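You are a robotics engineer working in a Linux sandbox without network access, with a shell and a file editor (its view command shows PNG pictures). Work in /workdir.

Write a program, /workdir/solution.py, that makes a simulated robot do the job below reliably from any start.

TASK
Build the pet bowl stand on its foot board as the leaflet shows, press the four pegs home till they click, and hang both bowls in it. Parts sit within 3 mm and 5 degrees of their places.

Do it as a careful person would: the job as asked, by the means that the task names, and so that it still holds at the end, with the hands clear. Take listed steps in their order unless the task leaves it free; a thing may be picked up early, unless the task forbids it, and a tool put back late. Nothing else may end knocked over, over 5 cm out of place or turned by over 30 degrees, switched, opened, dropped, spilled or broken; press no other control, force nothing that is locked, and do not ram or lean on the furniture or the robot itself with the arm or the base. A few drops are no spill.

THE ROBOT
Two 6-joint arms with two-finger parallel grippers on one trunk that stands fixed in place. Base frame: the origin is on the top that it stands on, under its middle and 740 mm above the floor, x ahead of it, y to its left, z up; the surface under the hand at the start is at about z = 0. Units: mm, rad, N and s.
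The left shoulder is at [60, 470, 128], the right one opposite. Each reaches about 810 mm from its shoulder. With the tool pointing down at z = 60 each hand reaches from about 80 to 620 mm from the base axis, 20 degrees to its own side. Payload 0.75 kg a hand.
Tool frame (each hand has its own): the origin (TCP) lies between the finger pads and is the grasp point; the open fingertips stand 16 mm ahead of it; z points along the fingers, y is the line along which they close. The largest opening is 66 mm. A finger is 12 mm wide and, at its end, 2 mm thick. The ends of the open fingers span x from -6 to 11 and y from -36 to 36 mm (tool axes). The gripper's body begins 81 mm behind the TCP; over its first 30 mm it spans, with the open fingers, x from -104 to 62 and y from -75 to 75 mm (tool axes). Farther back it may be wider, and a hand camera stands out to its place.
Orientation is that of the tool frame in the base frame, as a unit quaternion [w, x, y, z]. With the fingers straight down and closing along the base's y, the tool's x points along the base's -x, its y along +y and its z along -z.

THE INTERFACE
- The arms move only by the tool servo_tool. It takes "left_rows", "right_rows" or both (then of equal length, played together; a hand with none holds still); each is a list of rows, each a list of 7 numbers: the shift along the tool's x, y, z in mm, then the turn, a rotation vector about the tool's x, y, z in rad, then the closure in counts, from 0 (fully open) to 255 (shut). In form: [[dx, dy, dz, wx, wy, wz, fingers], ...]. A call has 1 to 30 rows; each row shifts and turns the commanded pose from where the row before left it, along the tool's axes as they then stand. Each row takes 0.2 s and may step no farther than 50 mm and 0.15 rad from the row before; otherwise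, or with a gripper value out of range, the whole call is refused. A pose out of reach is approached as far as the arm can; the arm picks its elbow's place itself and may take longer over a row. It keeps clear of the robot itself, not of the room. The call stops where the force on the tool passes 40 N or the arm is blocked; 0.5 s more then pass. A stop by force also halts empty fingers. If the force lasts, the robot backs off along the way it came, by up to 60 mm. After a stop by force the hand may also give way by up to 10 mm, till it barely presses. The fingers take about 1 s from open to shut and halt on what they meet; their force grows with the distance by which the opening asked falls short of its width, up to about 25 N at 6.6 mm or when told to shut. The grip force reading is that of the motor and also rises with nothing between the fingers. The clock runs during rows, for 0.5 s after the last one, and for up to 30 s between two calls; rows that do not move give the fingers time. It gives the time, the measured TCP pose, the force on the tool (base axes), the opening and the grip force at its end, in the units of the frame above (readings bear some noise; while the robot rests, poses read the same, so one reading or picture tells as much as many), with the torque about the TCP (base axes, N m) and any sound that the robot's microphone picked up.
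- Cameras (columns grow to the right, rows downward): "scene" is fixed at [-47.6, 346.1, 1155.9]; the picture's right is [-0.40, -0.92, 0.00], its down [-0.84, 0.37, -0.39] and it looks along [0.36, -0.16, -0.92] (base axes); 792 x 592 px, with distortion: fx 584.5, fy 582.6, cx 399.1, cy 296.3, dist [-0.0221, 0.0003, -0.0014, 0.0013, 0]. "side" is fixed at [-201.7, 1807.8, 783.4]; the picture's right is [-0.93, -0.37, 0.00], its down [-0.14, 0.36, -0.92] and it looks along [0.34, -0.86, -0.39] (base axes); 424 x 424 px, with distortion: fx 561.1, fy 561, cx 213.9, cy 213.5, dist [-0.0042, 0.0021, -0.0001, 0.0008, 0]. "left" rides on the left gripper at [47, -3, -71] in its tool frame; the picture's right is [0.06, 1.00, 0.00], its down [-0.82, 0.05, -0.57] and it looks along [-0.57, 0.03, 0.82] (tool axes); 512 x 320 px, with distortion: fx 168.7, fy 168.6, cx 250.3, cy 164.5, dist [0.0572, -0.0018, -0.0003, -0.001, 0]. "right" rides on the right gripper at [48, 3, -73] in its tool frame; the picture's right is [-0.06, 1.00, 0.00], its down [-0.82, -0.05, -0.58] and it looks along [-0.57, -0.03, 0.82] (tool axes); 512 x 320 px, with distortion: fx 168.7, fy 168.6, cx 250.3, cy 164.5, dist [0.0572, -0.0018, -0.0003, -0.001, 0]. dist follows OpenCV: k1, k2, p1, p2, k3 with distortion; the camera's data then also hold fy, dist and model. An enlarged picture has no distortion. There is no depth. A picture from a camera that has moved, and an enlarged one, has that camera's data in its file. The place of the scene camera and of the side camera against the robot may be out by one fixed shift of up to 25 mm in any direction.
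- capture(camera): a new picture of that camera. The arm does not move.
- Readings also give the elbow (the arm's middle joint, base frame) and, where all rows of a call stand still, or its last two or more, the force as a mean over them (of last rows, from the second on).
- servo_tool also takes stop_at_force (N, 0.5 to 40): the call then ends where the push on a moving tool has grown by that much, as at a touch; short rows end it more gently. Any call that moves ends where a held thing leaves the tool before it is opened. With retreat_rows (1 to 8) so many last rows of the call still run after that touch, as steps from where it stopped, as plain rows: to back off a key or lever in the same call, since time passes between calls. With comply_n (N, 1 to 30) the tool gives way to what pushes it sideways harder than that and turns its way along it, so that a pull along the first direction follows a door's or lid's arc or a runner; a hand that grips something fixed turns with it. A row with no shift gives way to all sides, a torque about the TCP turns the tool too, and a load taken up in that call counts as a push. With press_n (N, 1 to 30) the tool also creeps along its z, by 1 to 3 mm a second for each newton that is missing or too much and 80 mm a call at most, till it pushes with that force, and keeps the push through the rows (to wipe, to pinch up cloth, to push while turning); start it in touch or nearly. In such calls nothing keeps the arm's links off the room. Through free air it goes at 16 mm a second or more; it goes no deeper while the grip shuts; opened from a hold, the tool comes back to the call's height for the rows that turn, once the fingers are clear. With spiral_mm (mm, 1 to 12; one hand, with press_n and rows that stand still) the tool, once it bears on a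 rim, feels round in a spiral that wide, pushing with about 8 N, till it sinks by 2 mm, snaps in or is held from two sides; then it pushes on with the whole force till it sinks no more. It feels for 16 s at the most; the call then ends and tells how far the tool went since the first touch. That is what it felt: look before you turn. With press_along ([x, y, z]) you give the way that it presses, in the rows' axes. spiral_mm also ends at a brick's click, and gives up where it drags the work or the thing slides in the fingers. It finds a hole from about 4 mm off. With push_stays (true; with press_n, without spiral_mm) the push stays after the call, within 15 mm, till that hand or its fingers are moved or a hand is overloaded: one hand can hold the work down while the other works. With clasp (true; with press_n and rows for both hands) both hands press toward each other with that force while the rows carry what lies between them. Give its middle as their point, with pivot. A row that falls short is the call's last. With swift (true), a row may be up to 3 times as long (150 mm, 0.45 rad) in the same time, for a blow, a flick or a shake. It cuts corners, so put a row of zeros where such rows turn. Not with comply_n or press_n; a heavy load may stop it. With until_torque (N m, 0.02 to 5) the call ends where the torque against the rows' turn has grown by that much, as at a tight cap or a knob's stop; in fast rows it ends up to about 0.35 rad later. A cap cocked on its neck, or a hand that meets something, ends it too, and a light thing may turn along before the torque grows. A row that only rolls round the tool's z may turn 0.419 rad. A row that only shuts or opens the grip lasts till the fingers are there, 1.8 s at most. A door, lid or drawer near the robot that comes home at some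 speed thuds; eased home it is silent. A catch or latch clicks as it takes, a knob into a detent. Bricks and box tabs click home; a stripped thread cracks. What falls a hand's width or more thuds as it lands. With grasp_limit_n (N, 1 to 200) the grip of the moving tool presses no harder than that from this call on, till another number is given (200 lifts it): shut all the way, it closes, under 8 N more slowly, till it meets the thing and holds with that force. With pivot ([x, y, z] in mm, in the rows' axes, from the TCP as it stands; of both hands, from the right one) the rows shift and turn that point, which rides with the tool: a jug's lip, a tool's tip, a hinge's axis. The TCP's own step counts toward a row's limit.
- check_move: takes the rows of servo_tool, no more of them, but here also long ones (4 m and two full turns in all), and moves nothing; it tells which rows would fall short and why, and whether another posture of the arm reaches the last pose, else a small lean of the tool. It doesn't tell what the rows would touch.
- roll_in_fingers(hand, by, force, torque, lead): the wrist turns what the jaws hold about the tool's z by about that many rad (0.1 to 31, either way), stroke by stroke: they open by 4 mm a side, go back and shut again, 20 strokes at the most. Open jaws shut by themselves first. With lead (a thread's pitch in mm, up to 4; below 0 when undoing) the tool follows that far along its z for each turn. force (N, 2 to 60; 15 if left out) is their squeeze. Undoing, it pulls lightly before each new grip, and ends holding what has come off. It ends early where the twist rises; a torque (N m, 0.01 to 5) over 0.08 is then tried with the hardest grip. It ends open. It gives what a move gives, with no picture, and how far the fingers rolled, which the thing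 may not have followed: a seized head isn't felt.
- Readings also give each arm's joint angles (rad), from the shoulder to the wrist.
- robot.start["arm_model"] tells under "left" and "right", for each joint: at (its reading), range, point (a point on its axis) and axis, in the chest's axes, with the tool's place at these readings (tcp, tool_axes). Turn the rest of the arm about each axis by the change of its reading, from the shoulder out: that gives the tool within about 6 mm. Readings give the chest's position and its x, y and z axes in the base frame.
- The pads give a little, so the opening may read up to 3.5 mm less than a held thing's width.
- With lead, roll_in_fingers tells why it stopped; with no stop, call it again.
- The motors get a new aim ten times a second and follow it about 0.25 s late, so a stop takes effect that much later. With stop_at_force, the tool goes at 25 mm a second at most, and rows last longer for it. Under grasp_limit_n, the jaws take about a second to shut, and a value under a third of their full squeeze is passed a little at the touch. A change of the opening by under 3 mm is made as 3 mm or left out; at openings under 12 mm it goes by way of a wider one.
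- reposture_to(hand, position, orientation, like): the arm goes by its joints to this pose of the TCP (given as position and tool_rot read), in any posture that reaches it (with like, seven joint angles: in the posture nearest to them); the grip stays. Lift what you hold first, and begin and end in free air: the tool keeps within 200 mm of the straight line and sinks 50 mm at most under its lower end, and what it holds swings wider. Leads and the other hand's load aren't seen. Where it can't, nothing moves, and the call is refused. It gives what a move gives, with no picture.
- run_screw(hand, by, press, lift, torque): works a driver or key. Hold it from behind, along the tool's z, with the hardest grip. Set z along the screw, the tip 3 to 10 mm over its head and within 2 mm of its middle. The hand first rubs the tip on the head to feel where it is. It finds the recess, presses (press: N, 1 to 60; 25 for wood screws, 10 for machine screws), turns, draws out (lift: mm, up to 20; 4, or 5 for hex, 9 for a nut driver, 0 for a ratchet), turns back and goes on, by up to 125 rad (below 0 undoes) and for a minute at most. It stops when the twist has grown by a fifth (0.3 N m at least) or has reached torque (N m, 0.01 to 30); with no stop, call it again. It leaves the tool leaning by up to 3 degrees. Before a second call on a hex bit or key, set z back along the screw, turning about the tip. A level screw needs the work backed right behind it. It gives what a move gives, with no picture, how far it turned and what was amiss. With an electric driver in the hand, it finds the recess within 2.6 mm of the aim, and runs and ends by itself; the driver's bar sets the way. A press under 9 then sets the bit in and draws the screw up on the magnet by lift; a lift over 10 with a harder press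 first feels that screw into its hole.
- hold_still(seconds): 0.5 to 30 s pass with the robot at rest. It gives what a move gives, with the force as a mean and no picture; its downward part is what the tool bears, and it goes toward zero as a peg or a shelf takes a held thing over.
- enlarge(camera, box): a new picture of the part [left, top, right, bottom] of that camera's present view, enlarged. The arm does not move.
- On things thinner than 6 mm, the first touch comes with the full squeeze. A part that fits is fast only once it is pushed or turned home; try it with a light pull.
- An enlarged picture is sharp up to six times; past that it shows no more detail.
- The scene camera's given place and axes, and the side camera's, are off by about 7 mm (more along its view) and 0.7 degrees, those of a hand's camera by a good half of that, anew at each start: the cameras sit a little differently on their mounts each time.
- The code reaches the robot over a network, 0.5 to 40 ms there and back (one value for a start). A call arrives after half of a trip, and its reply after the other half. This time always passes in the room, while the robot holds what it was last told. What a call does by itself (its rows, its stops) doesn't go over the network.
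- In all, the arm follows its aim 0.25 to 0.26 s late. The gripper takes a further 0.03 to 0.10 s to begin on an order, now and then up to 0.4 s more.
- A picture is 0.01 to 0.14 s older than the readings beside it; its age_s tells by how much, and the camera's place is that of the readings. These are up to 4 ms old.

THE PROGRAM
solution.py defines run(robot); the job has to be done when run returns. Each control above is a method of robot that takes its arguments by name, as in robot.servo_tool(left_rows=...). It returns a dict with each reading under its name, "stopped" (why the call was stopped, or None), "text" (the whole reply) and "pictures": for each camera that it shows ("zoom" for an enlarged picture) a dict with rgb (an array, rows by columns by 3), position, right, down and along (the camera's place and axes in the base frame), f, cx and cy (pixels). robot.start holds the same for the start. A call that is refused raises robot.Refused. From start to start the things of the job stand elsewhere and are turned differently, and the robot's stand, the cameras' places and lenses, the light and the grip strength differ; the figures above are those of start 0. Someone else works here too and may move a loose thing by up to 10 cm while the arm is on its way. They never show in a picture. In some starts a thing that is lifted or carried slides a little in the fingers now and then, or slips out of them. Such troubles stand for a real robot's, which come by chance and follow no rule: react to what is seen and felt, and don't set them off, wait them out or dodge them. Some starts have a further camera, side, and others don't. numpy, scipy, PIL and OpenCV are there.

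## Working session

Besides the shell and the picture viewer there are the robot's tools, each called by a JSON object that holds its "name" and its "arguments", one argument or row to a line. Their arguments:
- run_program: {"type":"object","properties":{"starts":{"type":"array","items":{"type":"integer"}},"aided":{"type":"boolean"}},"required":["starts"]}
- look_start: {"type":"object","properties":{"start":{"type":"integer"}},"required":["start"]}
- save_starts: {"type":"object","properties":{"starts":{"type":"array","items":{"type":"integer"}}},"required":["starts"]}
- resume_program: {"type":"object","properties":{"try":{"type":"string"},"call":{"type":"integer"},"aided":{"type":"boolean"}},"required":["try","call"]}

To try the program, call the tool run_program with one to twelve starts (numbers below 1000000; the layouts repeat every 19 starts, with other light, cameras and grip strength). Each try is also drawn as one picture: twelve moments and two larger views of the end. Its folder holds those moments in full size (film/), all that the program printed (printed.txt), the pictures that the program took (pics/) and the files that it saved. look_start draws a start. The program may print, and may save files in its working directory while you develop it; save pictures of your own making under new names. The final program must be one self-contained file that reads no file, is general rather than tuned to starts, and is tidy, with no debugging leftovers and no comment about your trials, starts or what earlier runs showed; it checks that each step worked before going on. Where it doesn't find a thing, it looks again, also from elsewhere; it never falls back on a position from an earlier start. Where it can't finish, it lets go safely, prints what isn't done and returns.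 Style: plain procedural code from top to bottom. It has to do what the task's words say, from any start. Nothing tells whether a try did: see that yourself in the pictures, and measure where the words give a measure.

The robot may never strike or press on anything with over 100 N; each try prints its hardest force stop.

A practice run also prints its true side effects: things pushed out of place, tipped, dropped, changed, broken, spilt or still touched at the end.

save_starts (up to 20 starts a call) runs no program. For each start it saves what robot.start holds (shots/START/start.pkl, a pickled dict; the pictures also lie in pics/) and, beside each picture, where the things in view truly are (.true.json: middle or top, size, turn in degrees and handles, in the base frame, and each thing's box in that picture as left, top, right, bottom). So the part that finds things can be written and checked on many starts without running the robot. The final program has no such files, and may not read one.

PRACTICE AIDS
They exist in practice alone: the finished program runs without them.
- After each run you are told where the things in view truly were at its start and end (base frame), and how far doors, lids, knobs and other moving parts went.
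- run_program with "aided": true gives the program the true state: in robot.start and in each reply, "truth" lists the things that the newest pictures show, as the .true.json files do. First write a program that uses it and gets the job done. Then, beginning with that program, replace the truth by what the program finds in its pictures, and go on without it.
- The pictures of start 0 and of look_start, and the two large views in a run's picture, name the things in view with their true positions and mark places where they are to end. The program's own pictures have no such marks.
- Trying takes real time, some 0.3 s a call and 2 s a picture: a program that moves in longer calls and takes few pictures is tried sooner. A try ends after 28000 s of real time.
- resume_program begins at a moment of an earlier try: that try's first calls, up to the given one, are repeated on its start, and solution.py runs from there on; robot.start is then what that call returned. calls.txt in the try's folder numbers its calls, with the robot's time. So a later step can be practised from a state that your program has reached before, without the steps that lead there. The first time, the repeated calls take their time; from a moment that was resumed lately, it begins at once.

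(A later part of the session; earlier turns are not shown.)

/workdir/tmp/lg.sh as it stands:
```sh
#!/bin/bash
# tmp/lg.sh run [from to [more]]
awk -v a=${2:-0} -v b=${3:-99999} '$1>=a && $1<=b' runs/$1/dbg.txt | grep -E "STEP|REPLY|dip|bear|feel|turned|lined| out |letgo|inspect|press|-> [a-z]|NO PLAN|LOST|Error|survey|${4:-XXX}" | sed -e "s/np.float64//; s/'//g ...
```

```bash
cd /workdir; tmp/lg.sh 024_start2 384 520 | head -50
```

```text
384 450 STEP place right 5 41.2 [(right, 152)] 0.3 cpu 0
401 465 lined -133.0 tilt 22 [[1.5 -0.1 32.8] [1.5 0.9 45.3]] [-0.3 -2.7 0.2]
402 467 dip 9.8 [[1.0 -0.7 21.3] [1.2 -1.1 28.5]] [ 0.5 -1.6 -0.1] F [-6.2, -7.1, 0.0]
404 467 out [0 1] 0 [[1.2 -1.1 21.5] [1.3 -2.7 27.6]] [ 0.3 -1.4 -0.3]
414 473 lined 133.0 tilt 22 [[-2.0 -0.0 20.5] [-2.0 -0.3 30.6]] [-0.1 -2.2 -0.1]
415 474 dip 7.6 [[-1.5 0.3 18.4] [-1.4 0.2 26.8]] [ 0.1 -1.9 -0. ] F [-7.6, -9.4, -0.4]
416 475 dip 3.8 [[-1.3 0.1 17.7] [-1.1 -0.0 26.0]] [ 0.1 -1.8 -0. ] F [-4.4, -6.9, 0.6]
418 475 out [0 1] 0 [[-1.4 -0.2 16.8] [-1.2 -1.8 26.0]] [-0.4 -2. -0.4]
432 485 lined 133.0 tilt 22 [[-2.0 -0.9 21.2] [-2.0 0.3 30.4]] [-0.5 -2. 0.3]
433 487 dip 7.4 [[-2.9 -0.1 17.1] [-2.8 1.4 24.8]] [-0.1 -1.7 0.3] F [-4.5, -6.2, 1.0]
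434 488 dip 1.8 [[-2.9 -0.2 16.9] [-2.8 1.3 24.4]] [-0.1 -1.7 0.3] F [-1.5, -1.6, 3.5]
436 488 out [0 0] 0 [[-2.4 -0.6 16.3] [-2.3 0.4 25.0]] [-0.4 -1.9 0.2]
439 490 out [0 1] 1 [[0.1 -1.5 12.8] [0.1 -1.2 24.9]] [-0.5 -2.7 0.1]
452 499 lined 133.0 tilt 19 [[-1.7 -0.0 21.2] [-1.7 0.5 31.1]] [-0.3 -2.2 0.1]
453 500 dip 8.1 [[-1.2 -0.6 18.7] [-1.2 -0.6 28.0]] [-0.3 -2. -0. ] F [-3.8, -5.5, -0.6]
454 501 dip 5.0 [[-0.6 -1.0 17.2] [-0.6 -1.2 26.2]] [-0.2 -2. -0. ] F [-7.9, -10.2, 0.7]
456 501 out [0 0] 0 [[-0.6 -1.7 17.6] [-0.5 0.2 24.8]] [-0.5 -1.6 0.4]
459 503 out [0 1] 1 [[2.1 -1.9 16.4] [2.2 -0.7 24.8]] [-0.7 -1.9 0.2]
470 510 lined 133.0 tilt 19 [[-1.4 -0.4 20.9] [-1.4 0.2 31.2]] [-0.5 -2.2 0.1]
471 512 dip 8.2 [[-0.5 -2.1 16.5] [-0.5 -1.2 25.4]] [-0.5 -1.9 0.2] F [-7.3, -8.5, -0.6]
472 513 dip 2.4 [[-0.4 -2.4 16.4] [-0.4 -0.8 25.4]] [-0.5 -2. 0.3] F [-2.9, -2.1, 1.2]
474 513 out [0 1] 1 [[-0.9 -2.7 13.2] [-1.7 -2.0 36.1]] [-0.5 -4.9 0.1]
486 521 lined 133.0 tilt 16 [[-2.6 -0.9 21.4] [-2.6 0.1 32.1]] [-0.4 -2.3 0.2]
487 523 dip 9.1 [[-3.3 -1.0 19.0] [-3.4 -0.3 28.7]] [-0.4 -2.1 0.2] F [-0.6, -1.9, 4.0]
488 524 dip 5.7 [[-3.2 -1.0 18.8] [-3.2 -0.2 28.5]] [-0.4 -2.1 0.2] F [-4.3, -6.1, 2.2]
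490 524 out [0 0] 1 [[-1.7 -0.9 20.1] [-1.6 -1.1 24.0]] [-0.4 -0.9 -0. ]
493 526 out [0 1] 1 [[0.5 -1.9 17.9] [0.6 -1.2 24.6]] [-0.9 -1.5 0.1]
509 538 lined 133.0 tilt 17 [[-2.1 -2.1 20.8] [-1.9 -1.5 30.1]] [-0.4 -2. 0.1]
510 539 dip 7.1 [[-2.3 -1.8 17.4] [-2.1 -1.7 26.0]] [-0.3 -1.9 0. ] F [-5.5, -8.4, 1.8]
511 540 dip 3.0 [[-2.1 -1.7 17.2] [-1.9 -1.7 25.9]] [-0.3 -1.9 -0. ] F [-1.8, -4.5, 4.6]
513 540 out [0 0] 1 [[-2.4 -1.5 18.0] [-2.1 -2.1 23.7]] [-0.3 -1.3 -0.1]
516 542 out [0 1] 1 [[0.1 -1.9 16.4] [0.3 -2.1 24.5]] [-0.9 -1.8 -0.1]
```

```bash
cd /workdir; cat tmp/mos.py | head -30; python3 tmp/mos.py 024_start2 417 435 437 455 457 489; awk '$1>=404 && $1<=440' runs/024_start2/dbg.txt | grep obs | cut -c1-140 | head -60
```

```text
import cv2,numpy as np,sys,glob
run=sys.argv[1]; ns=sys.argv[2:]; ims=[]
for n in ns:
    f=glob.glob(f'runs/{run}/dbg/{int(n):03d}.jpg') or glob.glob(f'runs/{run}/pics/{int(n):03d}_*.png'); im=cv2.imread(f[0])
    W,H=(960,600) if len(ns)<=4 else (640,400)
    k=min(W/im.shape[1],H/im.shape[0]); im=cv2.resize(im,None,fx=k,fy=k,interpolation=cv2.INTER_AREA); o=np.zeros((H,W,3),np.uint8); o[:im.shape[0],:im.shape[1]]=im[:H,:W]
    cv2.putText(o,n,(5,22),0,.7,(0,255,0),2); ims.append(o)
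c=2 if len(ns)<=4 else 3
while len(ims)%c: ims.append(ims[0]*0)
cv2.imwrite('tmp/o.png',np.vstack([np.hstack(ims[i:i+c]) for i in range(0,len(ims),c)]))
404   467    obs right board True 1.00 [-0.  -0.2 -0.2 -0.   0.1 -0.1] prior [0.6 0.3 0.3 0.1 0.1 0.1]
404   467    obs right long rail 2 True 0.93 [ 0.2  0.7  0.6 -0.3 -0.6  0.7] prior [0.6 0.3 0.4 0.5 0.2 0.2]
404   467    obs right long rail 1 True 0.89 [-0.1 -0.7 -0.4 -0.5 -0.  -0.1] prior [0.5 0.3 0.3 0.5 0.1 0.1]
406   468    obs left  board True 0.99 [ 0.1  0.2 -0.2  0.1 -0.   0.1] prior [0.2 0.2 0.2 0.1 0.1 0.1]
406   468    obs left  leg 4 True 1.00 [ 0.  -0.1  0.2  0.1  0.2 -0.2] prior [0.3 0.2 0.2 0.1 0.2 0.3]
406   468    obs left  long rail 2 True 0.76 [-0.  -0.2  0.2 -0.1 -0.2 -0.2] prior [0.3 0.3 0.3 0.6 0.1 0.1]
407   468    obs right board True 1.00 [-0.  -0.1 -0.1 -0.   0.  -0. ] prior [0.5 0.3 0.2 0.1 0.1 0.1]
407   468    obs right leg 4 True 0.95 [-1.3  0.1  0.2 -0.1 -0.2 -0.1] prior [0.4 0.5 0.4 0.2 0.2 0.3]
407   468    obs right long rail 2 True 0.97 [ 0.   0.1  0.2 -0.  -0.2  0.2] prior [0.5 0.2 0.2 0.5 0.1 0.1]
407   468    obs right long rail 1 True 0.95 [-0.6 -0.4 -0.1 -0.4 -0.  -0.2] prior [0.5 0.2 0.2 0.5 0.1 0.1]
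408   468    obs scene board True 0.90 [ 0.1 -0.3  0.   0.1 -0.   0. ] prior [0.1 0.1 0.3 0.1 0.  0. ]
408   468    obs scene leg 4 True 0.86 [ 0.1  0.  -0.  -0.2 -0.2 -0.1] prior [0.1 0.1 0.3 0.1 0.1 0.3]
408   468    obs scene long rail 2 True 0.89 [-0.1 -0.3 -0.1 -0.   0.  -0.1] prior [0.3 0.3 0.3 0.5 0.1 0.1]
411   470    obs left  board True 0.99 [ 0.   0.2 -0.2  0.1 -0.   0. ] prior [0.2 0.2 0.2 0.1 0.1 0.1]
411   470    obs left  leg 4 True 0.94 [ 0.  -0.   0.2  0.2  0.2 -0. ] prior [0.3 0.2 0.2 0.1 0.1 0.3]
411   470    obs left  long rail 2 True 0.76 [ 0.1 -0.1  0.6 -0.2 -0.2 -0.1] prior [0.3 0.3 0.3 0.5 0.1 0.1]
412   470    obs right board True 1.00 [-0.  -0.1 -0.1 -0.   0.  -0. ] prior [0.5 0.3 0.2 0.1 0.1 0.1]
412   470    obs right leg 4 True 0.78 [-0.5 -0.   0.3 -0.  -0.1  0. ] prior [0.3 0.5 0.4 0.1 0.2 0.3]
412   470    obs right long rail 2 True 0.98 [ 0.1  0.1  0.1 -0.  -0.2  0.2] prior [0.5 0.2 0.2 0.5 0.1 0.1]
417   475    obs left  board True 0.99 [ 0.1  0.2 -0.3  0.1 -0.   0. ] prior [0.2 0.2 0.2 0.1 0.1 0.1]
417   475    obs left  long rail 2 True 0.92 [-0.2 -2.7 -1.5 -0.3  0.4 -1.5] prior [0.8 0.5 4.5 0.5 4.  0.3]
418   475    obs right board True 1.00 [-0.  -0.2 -0.2 -0.   0.1 -0.1] prior [0.6 0.3 0.3 0.1 0.1 0.1]
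418   475    obs right long rail 2 True 0.93 [ 0.   0.9  0.7 -0.5 -0.4  1. ] prior [0.6 0.3 0.4 0.5 0.2 0.2]
418   475    obs right long rail 1 True 0.92 [-0.2 -0.3 -0.1 -0.2 -0.1 -0.1] prior [0.5 0.3 0.3 0.5 0.1 0.1]
420   477    obs left  board True 0.99 [ 0.1  0.2 -0.1  0.  -0.   0.1] prior [0.4 0.4 0.2 0.1 0.1 0.1]
420   477    obs left  leg 4 True 0.98 [0.2 0.4 0.5 0.1 0.8 0.1] prior [0.8 0.7 0.3 0.7 0.7 0.8]
420   477    obs left  long rail 2 True 0.94 [-1.2 -2.4 -1.2 -0.4  0.2 -0.9] prior [0.7 0.8 0.8 0.5 0.3 0.2]
421   477    obs right board True 1.00 [-0.3 -1.5 -1.  -0.4  0.2 -0.3] prior [0.8 0.6 0.4 0.2 0.2 0.2]
421   477    obs right leg 4 True 0.87 [-1.5  0.1  0.1 -0.1 -0.4 -0. ] prior [0.6 0.7 0.6 0.3 0.3 0.6]
421   477    obs right long rail 2 True 0.93 [-0.   0.4  0.3 -0.2 -0.1  0.5] prior [0.5 0.2 0.3 0.5 0.1 0.1]
421   477    obs right long rail 1 True 0.91 [ 0.8 -0.3 -0.4 -0.  -0.  -0.1] prior [0.7 0.3 0.3 0.5 0.1 0.1]
422   477    obs scene board True 0.87 [ 0.2 -0.3  0.1  0.  -0.   0. ] prior [0.3 0.2 0.3 0.1 0.  0.1]
422   477    obs scene leg 4 True 0.76 [ 1.  -0.1  0.1 -0.3 -0.   0.2] prior [0.3 0.3 0.3 0.3 0.3 0.6]
422   477    obs scene long rail 2 False 0.11 [ 0.6  0.1  0.2 -0.1 -0.   0. ] prior [0.5 0.3 0.4 0.5 0.1 0.1]
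427   481    obs left  board True 1.00 [ 0.   0.2 -0.2  0.1  0.   0. ] prior [0.2 0.2 0.2 0.1 0.1 0.1]
427   481    obs left  leg 4 True 0.94 [ 0.  -0.   0.3  0.2  0.3  0.2] prior [0.3 0.2 0.2 0.2 0.2 0.5]
427   481    obs left  long rail 2 True 0.94 [-0.7 -1.2 -0.4 -0.4  0.3 -0.6] prior [0.5 0.4 0.4 0.5 0.1 0.1]
428   481    obs right board True 1.00 [-0.  -0.1 -0.1 -0.   0.1 -0.1] prior [0.6 0.3 0.3 0.1 0.1 0.1]
428   481    obs right leg 4 False 0.12 [ 0.3 -0.  -0.  -0.   0.  -0. ] prior [0.4 0.6 0.4 0.2 0.2 0.4]
428   481    obs right long rail 2 True 0.87 [-0.   0.3  0.1 -0.1 -0.1  0.4] prior [0.5 0.2 0.2 0.4 0.1 0.1]
435   488    obs left  board True 0.99 [-0.   0.  -0.   0.   0.1  0.1] prior [0.3 0.3 0.2 0.1 0.1 0.1]
435   488    obs left  long rail 2 True 0.95 [ 0.4 -1.7 -0.6 -0.1  0.3 -1. ] prior [0.9 0.6 4.5 0.5 4.  0.4]
436   488    obs right board True 1.00 [-0.1 -0.2 -0.2 -0.   0.1 -0.1] prior [0.6 0.4 0.4 0.2 0.1 0.1]
436   488    obs right long rail 2 True 0.94 [-0.   0.9  0.3 -0.4 -0.4  0.9] prior [0.7 0.3 0.4 0.4 0.2 0.2]
436   488    obs right long rail 1 True 0.92 [-0.2  0.2  0.2  0.  -0.  -0. ] prior [0.6 0.3 0.3 0.4 0.1 0.1]
438   490    obs left  board True 0.99 [ 0.  -0.   0.   0.   0.1  0.1] prior [0.2 0.2 0.2 0.1 0.1 0.1]
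438   490    obs left  long rail 2 True 0.95 [ 0.2 -1.1  2.5 -0.1 -2.1 -0.7] prior [0.9 0.6 4.5 0.5 4.  0.4]
439   490    obs right board True 1.00 [-0.  -0.2 -0.2 -0.1  0.1 -0.1] prior [0.6 0.3 0.3 0.1 0.1 0.1]
439   490    obs right long rail 2 True 0.77 [ 0.  -0.1 -0.4 -0.1 -0.2  0.5] prior [0.6 0.3 0.4 0.4 0.2 0.2]
439   490    obs right long rail 1 True 0.92 [ 0.1  0.   0.1  0.  -0.  -0. ] prior [0.5 0.3 0.3 0.4 0.1 0.1]Traceback (most recent call last):
  File "/workdir/tmp/mos.py", line 4, in <module>
    f=glob.glob(f'runs/{run}/dbg/{int(n):03d}.jpg') or glob.glob(f'runs/{run}/pics/{int(n):03d}_*.png'); im=cv2.imread(f[0])
                                                                                                                       ~^^^
IndexError: list index out of range
```

View /workdir/tmp/o.png

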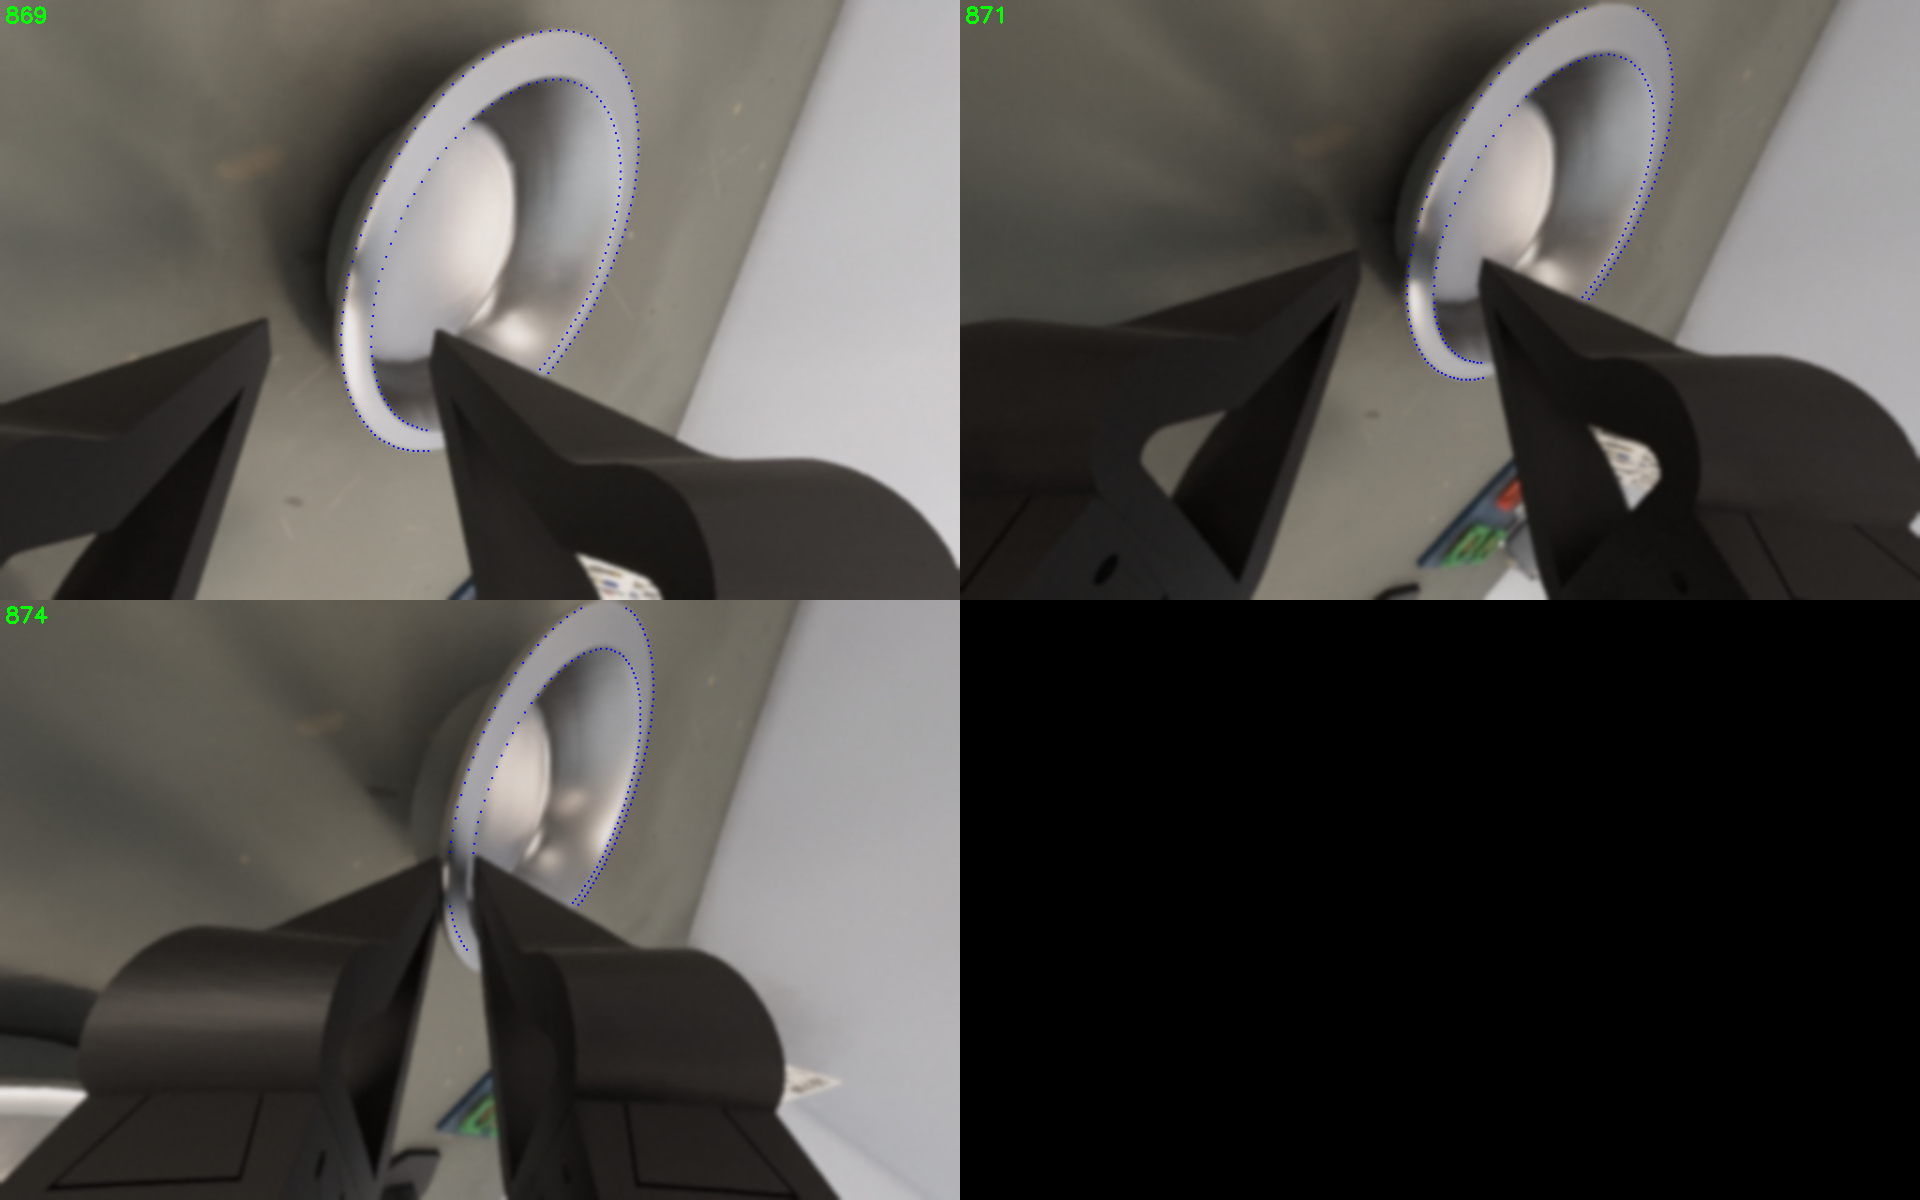

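```bash
cd /workdir; python3 tmp/mos.py 024_start2 417 418 427 428
```

```text
(no output)
```

View /workdir/tmp/o.png

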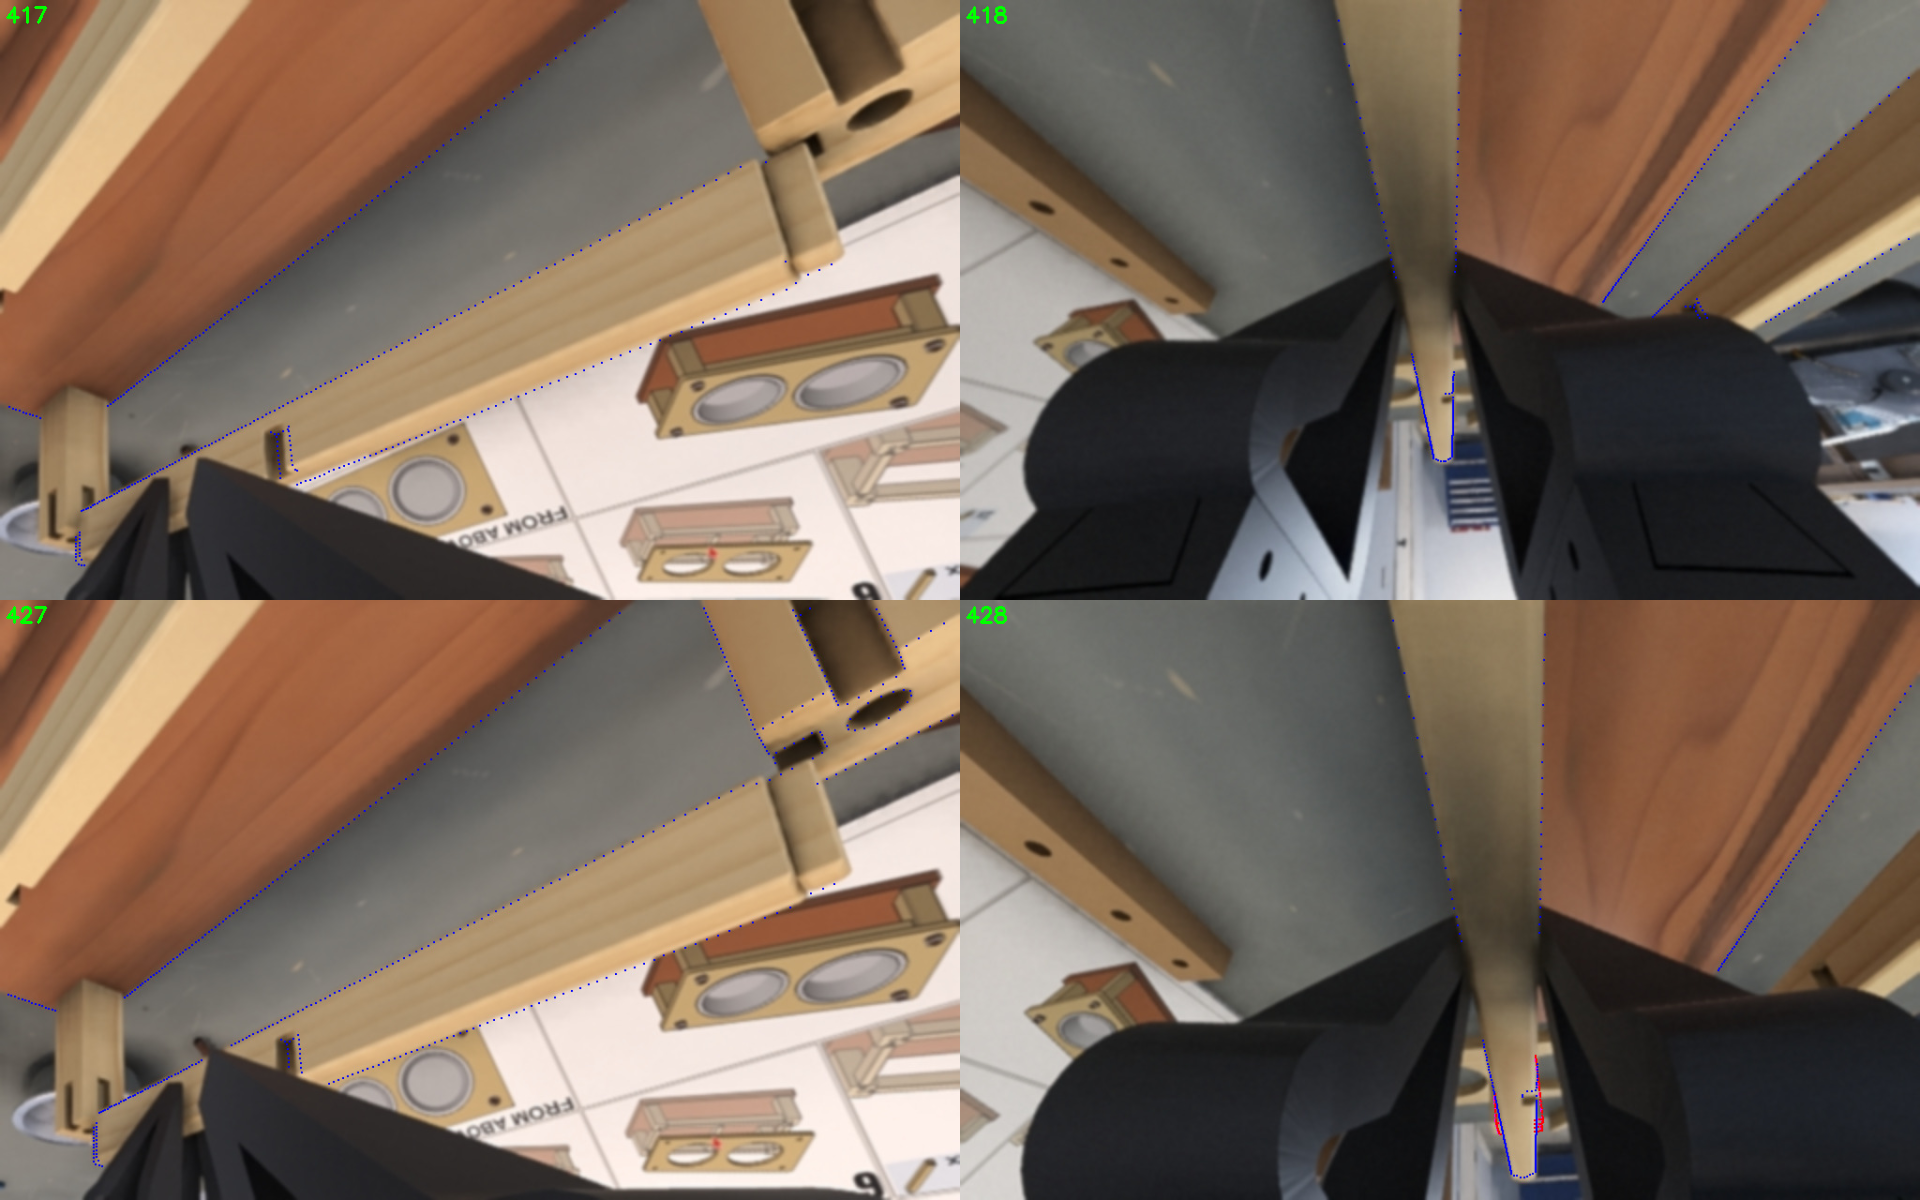

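```bash
cd /workdir; python3 -c "
import cv2
im=cv2.imread('runs/024_start2/dbg/427.jpg'); print(im.shape)
a=cv2.resize(im[130:400,600:960],None,fx=2.6,fy=2.6,interpolation=cv2.INTER_CUBIC); b=cv2.resize(im[370:640,40:400],None,fx=2.6,fy=2.6,interpolation=cv2.INTER_CUBIC)
cv2.imwrite('tmp/o.png',cv2.hconcat([b,a]))"; cat src/c_fit.py src/d_loc.py | sed -n 1,330p
```

```text
(640, 1024, 3)


# ---------------------------------------------------------------- shapes as edge points

def edge_points(a, b, n1, n2, r, step=2.0):
    """Rows of point, direction, the two faces' normals and the rounding, along one edge."""
    a, b = np.asarray(a, float), np.asarray(b, float)
    n = max(1, int(round((np.linalg.norm(b - a) - 2 * abs(r)) / step)))
    d = unit(b - a)
    a, b = a + d * abs(r), b - d * abs(r)
    return [np.r_[a + (b - a) * (i + 0.5) / n, d, n1, n2, r] for i in range(n)]


def ring_points(centre, radius, faces, r=0.0, step=2.0):
    """The same for a level circle; its two faces' normals are given in degrees from straight up toward outward."""
    n = max(16, int(2 * np.pi * radius / step))
    rows = []
    for a in (np.arange(n) + 0.5) * 2 * np.pi / n:
        e = np.array([np.cos(a), np.sin(a), 0])
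        rows.append(np.concatenate([centre + radius * e, np.cross(EZ, e), *[np.cos(f) * EZ + np.sin(f) * e for f in np.radians(faces)], [r]]))
    return rows


def block_shape(solids, cuts=(), bevel=0.3, step=2.0):
    """Edge points and filled cells of boxes (x0, x1, y0, y1, z0, z1) with boxes cut out."""
    every = np.array(list(solids) + list(cuts), float).reshape(-1, 3, 2)
    marks = [np.unique(every[:, k]) for k in range(3)]
    mid = np.stack(np.meshgrid(*[(m[1:] + m[:-1]) / 2 for m in marks], indexing='ij'), -1)
    inside = [((mid > b[:, 0]) & (mid < b[:, 1])).all(-1) for b in every]
    filled = np.any(inside[:len(solids)], 0) & ~np.any(inside[len(solids):] + [np.zeros_like(inside[0])], 0)
    padded, rows, axes = np.pad(filled, 1), [], np.eye(3)
    for k in range(3):
        i, j = (k + 1) % 3, (k + 2) % 3
        grid = padded.transpose(k, i, j)
        for u, v in np.ndindex(len(marks[i]), len(marks[j])):
            four = grid[1:-1, u:u + 2, v:v + 2].reshape(-1, 4)
            code = np.where(four.sum(1) == 1, four.argmax(1), np.where(four.sum(1) == 3, 4 + four.argmin(1), -1))
            ends = np.r_[0, np.flatnonzero(np.diff(code)) + 1, len(code)]
            for lo, hi in zip(ends, ends[1:]):
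                c = code[lo]
                if c >= 0:
                    s = 1 if c < 4 else -1
                    at = marks[i][u] * axes[i] + marks[j][v] * axes[j]
                    rows += edge_points(at + marks[k][lo] * axes[k], at + marks[k][hi] * axes[k],
                                        s * (1 - c % 4 // 2 * 2) * axes[i], s * (1 - c % 2 * 2) * axes[j],
                                        bevel if c < 4 else -1e-3, step)
    boxes = []
    for u, v in np.ndindex(filled.shape[1:]):
        ends = np.flatnonzero(np.diff(np.r_[0, filled[:, u, v], 0]))
        boxes += [[marks[0][[lo, hi]], marks[1][u:u + 2], marks[2][v:v + 2]] for lo, hi in ends.reshape(-1, 2)]
    return dict(edges=np.array(rows), boxes=np.array(boxes), holes=[], rods=[])


def hidden(shape, pts, eye, behind=False):
    """Which points (in the shape's frame) the shape hides from the eye, or lies behind."""
    ray = (eye - pts) * (-3.0 if behind else 1.0)
    ray[np.abs(ray) < 1e-9] = 1e-9
    out = np.zeros(len(pts), bool)
    if len(shape['boxes']):
        t = (shape['boxes'][None] - pts[:, None, :, None]) / ray[:, None, :, None]
        t0, t1 = np.maximum(t.min(3).max(2), 0), np.minimum(t.max(3).min(2), 1)
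        hit = t1 > t0
        for x, y, radius in shape['holes']:
            free = [np.hypot(pts[:, :1] + s * ray[:, :1] - x, pts[:, 1:2] + s * ray[:, 1:2] - y) < radius for s in (t0, t1)]
            hit &= ~(free[0] & free[1])
        out |= hit.any(1)
    for radius, z0, z1 in shape['rods']:
        t = np.sort((np.array([z0, z1]) - pts[:, 2:]) / ray[:, 2:], 1).clip(0, 1)
        near = (-(pts[:, :2] * ray[:, :2]).sum(1) / (ray[:, :2] ** 2).sum(1)).clip(t[:, 0], t[:, 1])
        out |= (t[:, 1] > t[:, 0]) & (np.linalg.norm(pts[:, :2] + near[:, None] * ray[:, :2], axis=1) < radius)
    return out


def visible_edges(shape, eye, up):
    """Point, direction, outward normal, outline flag, level (1 upper, -1 lower) and rounding of the edge points that face the eye."""
    E = shape['edges']
    P, D, N1, N2, r = E[:, :3], E[:, 3:6], E[:, 6:9], E[:, 9:12], E[:, 12:]
    centre = P - r * (N1 + N2)
    ray = eye - centre
    dist = np.linalg.norm(ray, axis=1, keepdims=True)
    ray = ray / dist
    a, b = (ray * N1).sum(1), (ray * N2).sum(1)
    rod = ~N1.any(1)
    outline = rod | ((r[:, 0] >= 0) & (np.minimum(a, b) < 0))
    side = np.cross(D, ray)
    side /= np.linalg.norm(side, axis=1, keepdims=True) + 1e-9
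    side *= np.where(rod | ((side * (N1 + N2)).sum(1) > 0), 1, -1)[:, None]
    N = np.where(outline[:, None], side, (N1 + N2) * 0.7071)
    N[rod] += ray[rod] * (r / dist)[rod]
    P = centre + r * N
    keep = (rod | np.where(r[:, 0] >= 0, np.maximum(a, b) > 0.03, np.minimum(a, b) > 0.1))
    keep &= np.abs((D * ray).sum(1)) < 0.995
    keep[keep] = ~hidden(shape, P[keep] + N[keep] * (0.25 + 0.45 * r[keep] * ~rod[keep, None]), eye)
    level = ((N1 + N2) @ up * (r[:, 0] >= 0)).round() * (np.abs(D @ up) < 0.3)
    return P[keep], D[keep], side[keep], outline[keep], level[keep], r[keep, 0]


# ---------------------------------------------------------------- pictures

def as_view(pic):
    R = np.column_stack([pic['right'], pic['down'], pic['along']])
    u, _, vt = np.linalg.svd(R)
    return dict(T=pose(pic['position'], u @ vt), f=np.array([pic['f'], pic.get('fy', pic['f'])]),
                c=np.array([pic['cx'], pic['cy']]), dist=pic.get('dist'),
                rgb=cv2.GaussianBlur(pic['rgb'].astype(np.float32), (0, 0), 0.7))


def pixels(view, pts):
    """Pixels of points given in the camera's frame."""
    xy = pts[..., :2] / np.maximum(pts[..., 2:], 1e-3)
    if view['dist'] is not None:
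        k1, k2, p1, p2 = view['dist'][:4]
        x, y = xy[..., 0].clip(-2.5, 2.5), xy[..., 1].clip(-2.5, 2.5)
        rr = x * x + y * y
        g = 1 + k1 * rr + k2 * rr * rr
        xy = np.stack([x * g + 2 * p1 * x * y + p2 * (rr + 2 * x * x), y * g + p1 * (rr + 2 * y * y) + 2 * p2 * x * y], -1)
    return xy * view['f'] + view['c']


def project(view, pts):
    return pixels(view, apply(inv(view['T']), pts))


def in_picture(view, uv, margin=2):
    h, w = view['rgb'].shape[:2]
    return (uv[..., 0] > margin) & (uv[..., 0] < w - 1 - margin) & (uv[..., 1] > margin) & (uv[..., 1] < h - 1 - margin)


def sample(img, uv):
    uv = np.asarray(uv, np.float32)
    flat = uv.reshape(len(uv), -1, 2)
    out = cv2.remap(img, flat[..., 0], flat[..., 1], cv2.INTER_LINEAR, borderMode=cv2.BORDER_REPLICATE)
    return out.reshape(uv.shape[:-1] + img.shape[2:])


def ramp(x, lo, hi):
    return ((x - lo) / (hi - lo)).clip(0, 1)


def chroma(rgb):
    x = np.log(rgb + 6.0)
    return np.stack([x[..., 0] - x[..., 1], x[..., 1] - x[..., 2]], -1)


def bench_colour(view):
    """The chroma of the bare bench in a picture that shows much of it."""
    grid = np.stack(np.meshgrid(np.arange(120, 600, 10.), np.arange(-450, 650, 10.), [0.]), -1).reshape(-1, 3)
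    seen = apply(inv(view['T']), grid)
    uv = pixels(view, seen)
    rgb = sample(view['rgb'], uv[in_picture(view, uv) & (seen[:, 2] > 50)])
    c, light = chroma(rgb), rgb.mean(1)
    plain = (c[:, 0] < np.percentile(c[:, 0], 40)) & (light > 0.6 * np.median(light))
    return np.median(c[plain], 0)


def material_map(view, material):
    """How much each pixel looks like the material, 0 to 1."""
    if material not in view:
        if 'chroma' not in view:
            view['chroma'] = chroma(view['rgb']) - view['grey']
        a, b, light = view['chroma'][..., 0], view['chroma'][..., 1], view['rgb'].mean(2)
        glare = ramp(light, 190, 240)
        if material == 'pine':
            m = ramp(0.5 * a + b + 0.09 * glare, 0.10, 0.22) * ramp(a - 0.45 * b, 0.21, 0.13)
        elif material == 'board':
            m = ramp(a - 0.3 * b + 0.05 * glare, 0.14, 0.24) * ramp(b - 0.35 * a, -0.02, 0.06)
        elif material == 'beech':
            m = ramp(a + 0.06 * glare, 0.13, 0.20) * ramp(b + 0.06 * glare, 0.12, 0.20) * ramp(a - 0.5 * b + 0.03 * glare, 0.03, 0.09)
        elif material == 'peg':
            a, b = (cv2.GaussianBlur(c, (0, 0), 1.2) for c in (a, b))
            m = np.maximum(ramp(a, 0.14, 0.30) * ramp(a - 1.2 * b, 0.02, 0.12) * ramp(light, 150, 120), ramp(a - 0.6 * b, 0.10, 0.17) * ramp(light, 70, 50))
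        elif material == 'finger':
            ratio = np.log((view['rgb'] + 12) / (view['open'] + 12))
            m = ramp(np.abs(ratio - np.median(ratio[:len(ratio) // 3], (0, 1))).max(2), 0.05, 0.18)
        else:
            m = ramp(b + 0.3 * np.abs(a), 0.0, -0.04) * ramp(light, 60, 90)
        view[material] = m.astype(np.float32)
    return view[material]


def outline_field(view, material):
    """For each of twelve outward directions, the distance to the material's nearest such outline."""
    key = material + ' outline'
    if key not in view:
        m = cv2.GaussianBlur(material_map(view, material), (0, 0), 1.0)
        gx, gy = cv2.Sobel(m, cv2.CV_32F, 1, 0), cv2.Sobel(m, cv2.CV_32F, 0, 1)
        solid = (m > 0.5).astype(np.uint8)
        rim = (solid > cv2.erode(solid, np.ones((3, 3), np.uint8))) & (np.hypot(gx, gy) > 0.4)
        v, u = np.nonzero(rim)
        angle = np.arctan2(-gy[v, u], -gx[v, u])
        field = np.empty((12,) + m.shape, np.uint8)
        for k in range(12):
            near = np.abs(wrap(angle - k * np.pi / 6)) < 0.42
            img = np.ones(m.shape, np.uint8)
            img[v[near], u[near]] = 0
            field[k] = 2 * cv2.distanceTransform(img, cv2.DIST_L2, 3).clip(0, 127)
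        view[key] = field
    return view[key]


def edges_in_view(view, shape, T, walls=None, fine=True):
    """The edge points of a shape that a picture shows, with their pixels and outward normals there.

    A fine fit leaves out a lower edge where the upper one, which shows better, runs close beside it, and blunt inner edges."""
    eye = view['T'][:3, 3]
    P, D, N, outline, level, rounding = visible_edges(shape, apply(inv(T), eye), T[2, :3])
    C = inv(view['T']) @ T
    seen = apply(C, P)
    uv = pixels(view, seen)
    along = pixels(view, apply(C, P + 0.1 * D)) - uv
    length = np.linalg.norm(along, axis=1) + 1e-9
    normal = along[:, ::-1] * [1, -1] / length[:, None]
    normal *= np.where(((pixels(view, apply(C, P + 0.1 * N)) - uv) * normal).sum(1) < 0, -1, 1)[:, None]
    keep = in_picture(view, uv, 3) & (seen[:, 2] > 25)
    if fine and shape['material'] == 'peg':
        keep &= outline & stands_clear(view, apply(T, P))
    elif fine:
        lower, upper = np.flatnonzero(keep & (level < 0)), np.flatnonzero(keep & (level > 0) & ~outline)
        apart = uv[lower, None] - uv[upper]
        near = np.maximum(7, 3 * view['f'][0] / seen[lower, 2:])
        beside = (np.abs((apart * normal[lower, None]).sum(2)) < near) & (np.abs(D[lower] @ D[upper].T) > 0.9)
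        beside &= np.linalg.norm(apart, axis=2) < 1.5 * near + 1.5 * np.abs(P[lower] @ T[2, :3] - (P[upper] @ T[2, :3])[:, None]).T * view['f'][0] / seen[lower, 2:]
        keep[lower[beside.any(1)]], outline[upper[beside.any(0)]] = False, True
        keep &= outline | (rounding < 0.7)
    keep[keep] = ~screened(walls, apply(T, P[keep] + 0.4 * N[keep]), eye)
    return P[keep], N[keep], outline[keep], uv[keep], normal[keep], length[keep] * 10, level[keep]


def stands_clear(view, pts):
    """Which points have nothing behind them that looks like their own material."""
    eye = view['T'][:3, 3]
    return ~screened(view.get('backdrop'), eye + 4 * (pts - eye), eye)


def outline_points(view, shape, T, walls=None):
    """Some points of a shape's outline: in its frame, their pixels, their outward directions (of twelve) and weights."""
    P, N, outline, uv, normal, *_ = edges_in_view(view, shape, T, walls, False)
    outline[outline] = ~hidden(shape, P[outline] + 1.2 * N[outline], apply(inv(T), view['T'][:3, 3]), True)
    outline[outline] = stands_clear(view, apply(T, P[outline] + 1.2 * N[outline]))
    pick = np.flatnonzero(outline)[np.linspace(0, outline.sum() - 1, min(outline.sum(), 80)).astype(int)]
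    bins = np.round(np.arctan2(normal[pick, 1], normal[pick, 0]) * 6 / np.pi).astype(int) % 12
    weight = np.bincount(bins, minlength=12)[bins] ** -0.45
    return P[pick], uv[pick], bins, weight / max(weight.sum(), 1e-9)


def outline_match(view, shape, T):
    """How well a shape's outline lies on its material's, 0 to 1."""
    _, uv, bins, weight = outline_points(view, shape, T)
    u, v = (uv + 0.5).astype(int).T
    return 1 / (1 + (outline_field(view, shape['material'])[bins, v, u] / 4.0) ** 2) @ weight


def search(view, shape, T, cov, walls=None, count=900):
    """Coarse pose: of many drawn from the prior, the one whose outline best matches the material's."""
    field, rng = outline_field(view, shape['material']), np.random.default_rng(0)
    root, C = np.linalg.cholesky(cov + 1e-12 * np.eye(6)), inv(view['T']) @ T
    mean, scatter, best = np.zeros(6), np.eye(6) * 1.3, 0.0
    for turn in range(6 if count > 400 else 4):
        P, _, bins, weight = outline_points(view, shape, T @ twist(root @ mean), walls)
        if len(P) < 8:
            break
        z = mean + rng.standard_normal((count * (2 if turn == 0 else 1), 6)) @ np.linalg.cholesky(scatter).T
        z[0] = mean
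        x = z @ root.T
        moved = P @ (C[:3, :3] @ Rotation.from_rotvec(x[:, 3:]).as_matrix()).transpose(0, 2, 1)
        uv = pixels(view, moved + apply(C, x[:, :3])[:, None])
        reach = max(1.5, 0.3 * np.median(np.linalg.norm(uv - uv[0], axis=2)))
        inside = in_picture(view, uv)
        at = np.where(inside[..., None], uv + 0.5, 0).astype(int)
        score = np.where(inside, 1 / (1 + (field[bins, at[..., 1], at[..., 0]] / (2 * reach)) ** 2), 0.3) @ weight
        order = np.argsort(0.002 * (z ** 2).sum(1) - score)[:25]
        mean, best = z[order[0]], score[order[0]]
        scatter = (z[order] - mean).T @ (z[order] - mean) / 25 + 1e-5 * np.eye(6)
    return T @ twist(root @ mean), best


def find_edges(view, material, uv, normal, outline, level, reach):
    """Offsets (px) along the normals, and weights, of the three likeliest edges at each point."""
    s = np.arange(-reach - 2.5, reach + 2.51, 0.5)
    at = uv[:, None] + s[None, :, None] * normal[:, None]
    side = normal[:, None, ::-1] * [1, -1]
    rgb = sum(sample(view['rgb'], at + k * side) for k in (-1.2, 0, 1.2)) / 3
    g = np.linalg.norm(rgb[:, 2:] - rgb[:, :-2], axis=2) * 100 / (rgb[:, 1:-1].mean(2) + 30)
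    left, mid, right = g[:, 3:-5], g[:, 4:-4], g[:, 5:-3]
    if material == 'peg':
        light = np.log(rgb[..., 1] + 10)
        sides = ramp(light[:, 10:] - light[:, :-10], 0.08, 0.4)
    else:
        own = sample(material_map(view, material), at)
        inner, outer = own[:, :-10], own[:, 10:]
        sides = np.where(outline[:, None], inner * (1 - 0.5 * outer), 0.5 * inner * outer)
        sides = np.where(level[:, None] > 0, np.maximum(sides, 0.8 * np.maximum(inner, outer * ~outline[:, None])), sides)
    strength = sides * mid / (mid + 10) * ((mid >= left) & (mid > right) & (mid > 1.5))
    offset = s[5:-5] + 0.25 * (left - right) / np.minimum(left - 2 * mid + right, -1e-6)
    top = np.argsort(-strength, 1)[:, :3]
    return np.take_along_axis(offset, top, 1), np.take_along_axis(strength, top, 1)


def refine(views, shape, T, prior, cov, walls=None, start=1.5):
    """Fine pose from the edges in the pictures: the pose, its covariance and the share of outline found."""
    info, post, share = np.linalg.inv(cov + 1e-12 * np.eye(6)), cov, 0.0
    for slack in (start, 0.6 * start, 0.35 * start, 0.3, 0.25):
        found = []
        for view in views:
            P, N, outline, uv, normal, scale, level = edges_in_view(view, shape, T, walls)
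            if len(P):
                C = inv(view['T']) @ T
                px = view['f'][0] / apply(C, P)[:, 2]
                tol = np.maximum(slack * px, 0.4 + 0.6 * slack)
                offset, strength = find_edges(view, shape['material'], uv, normal, outline, level, int(min(2.5 * np.median(tol) + 1, 30)))
                move = [pixels(view, apply(C, P + 0.01 * e)) - uv for e in np.eye(3)]
                J = np.column_stack([(m * normal).sum(1) * 100 for m in move])
                noise = np.hypot(0.3, 0.2 * px) * np.sqrt(np.maximum(1, 3 / scale)) * np.where((level < 0) & (apply(T, P)[:, 2] < 5), 2.5, 1)
                due = outline * np.where(stands_clear(view, apply(T, P + N)), 1, 0.3)
                found.append((np.c_[J, np.cross(P, J)], offset, strength, tol, noise, due))
        if not found:
            return T, cov, 0.0
        J, offset, strength, tol, noise, due = map(np.concatenate, zip(*found))
        away, x, rows = untwist(inv(prior) @ T), np.zeros(6), np.arange(len(J))
        for _ in range(4):
            miss = offset - (J @ x)[:, None]
            vote = strength / (1 + (miss / tol[:, None]) ** 2) ** 2
            pick = vote.argmax(1)
            w = vote[rows, pick] / noise ** 2
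            post = np.linalg.inv(J.T @ (J * w[:, None]) + info)
            x = post @ (J.T @ (w * offset[rows, pick]) - info @ away)
        T = T @ twist(x)
        good = ((np.abs(miss) < 2 * tol[:, None]) & (strength > 0.12)).any(1)
        share = good @ due / max(due.sum(), 10)
    return T, post, share
```

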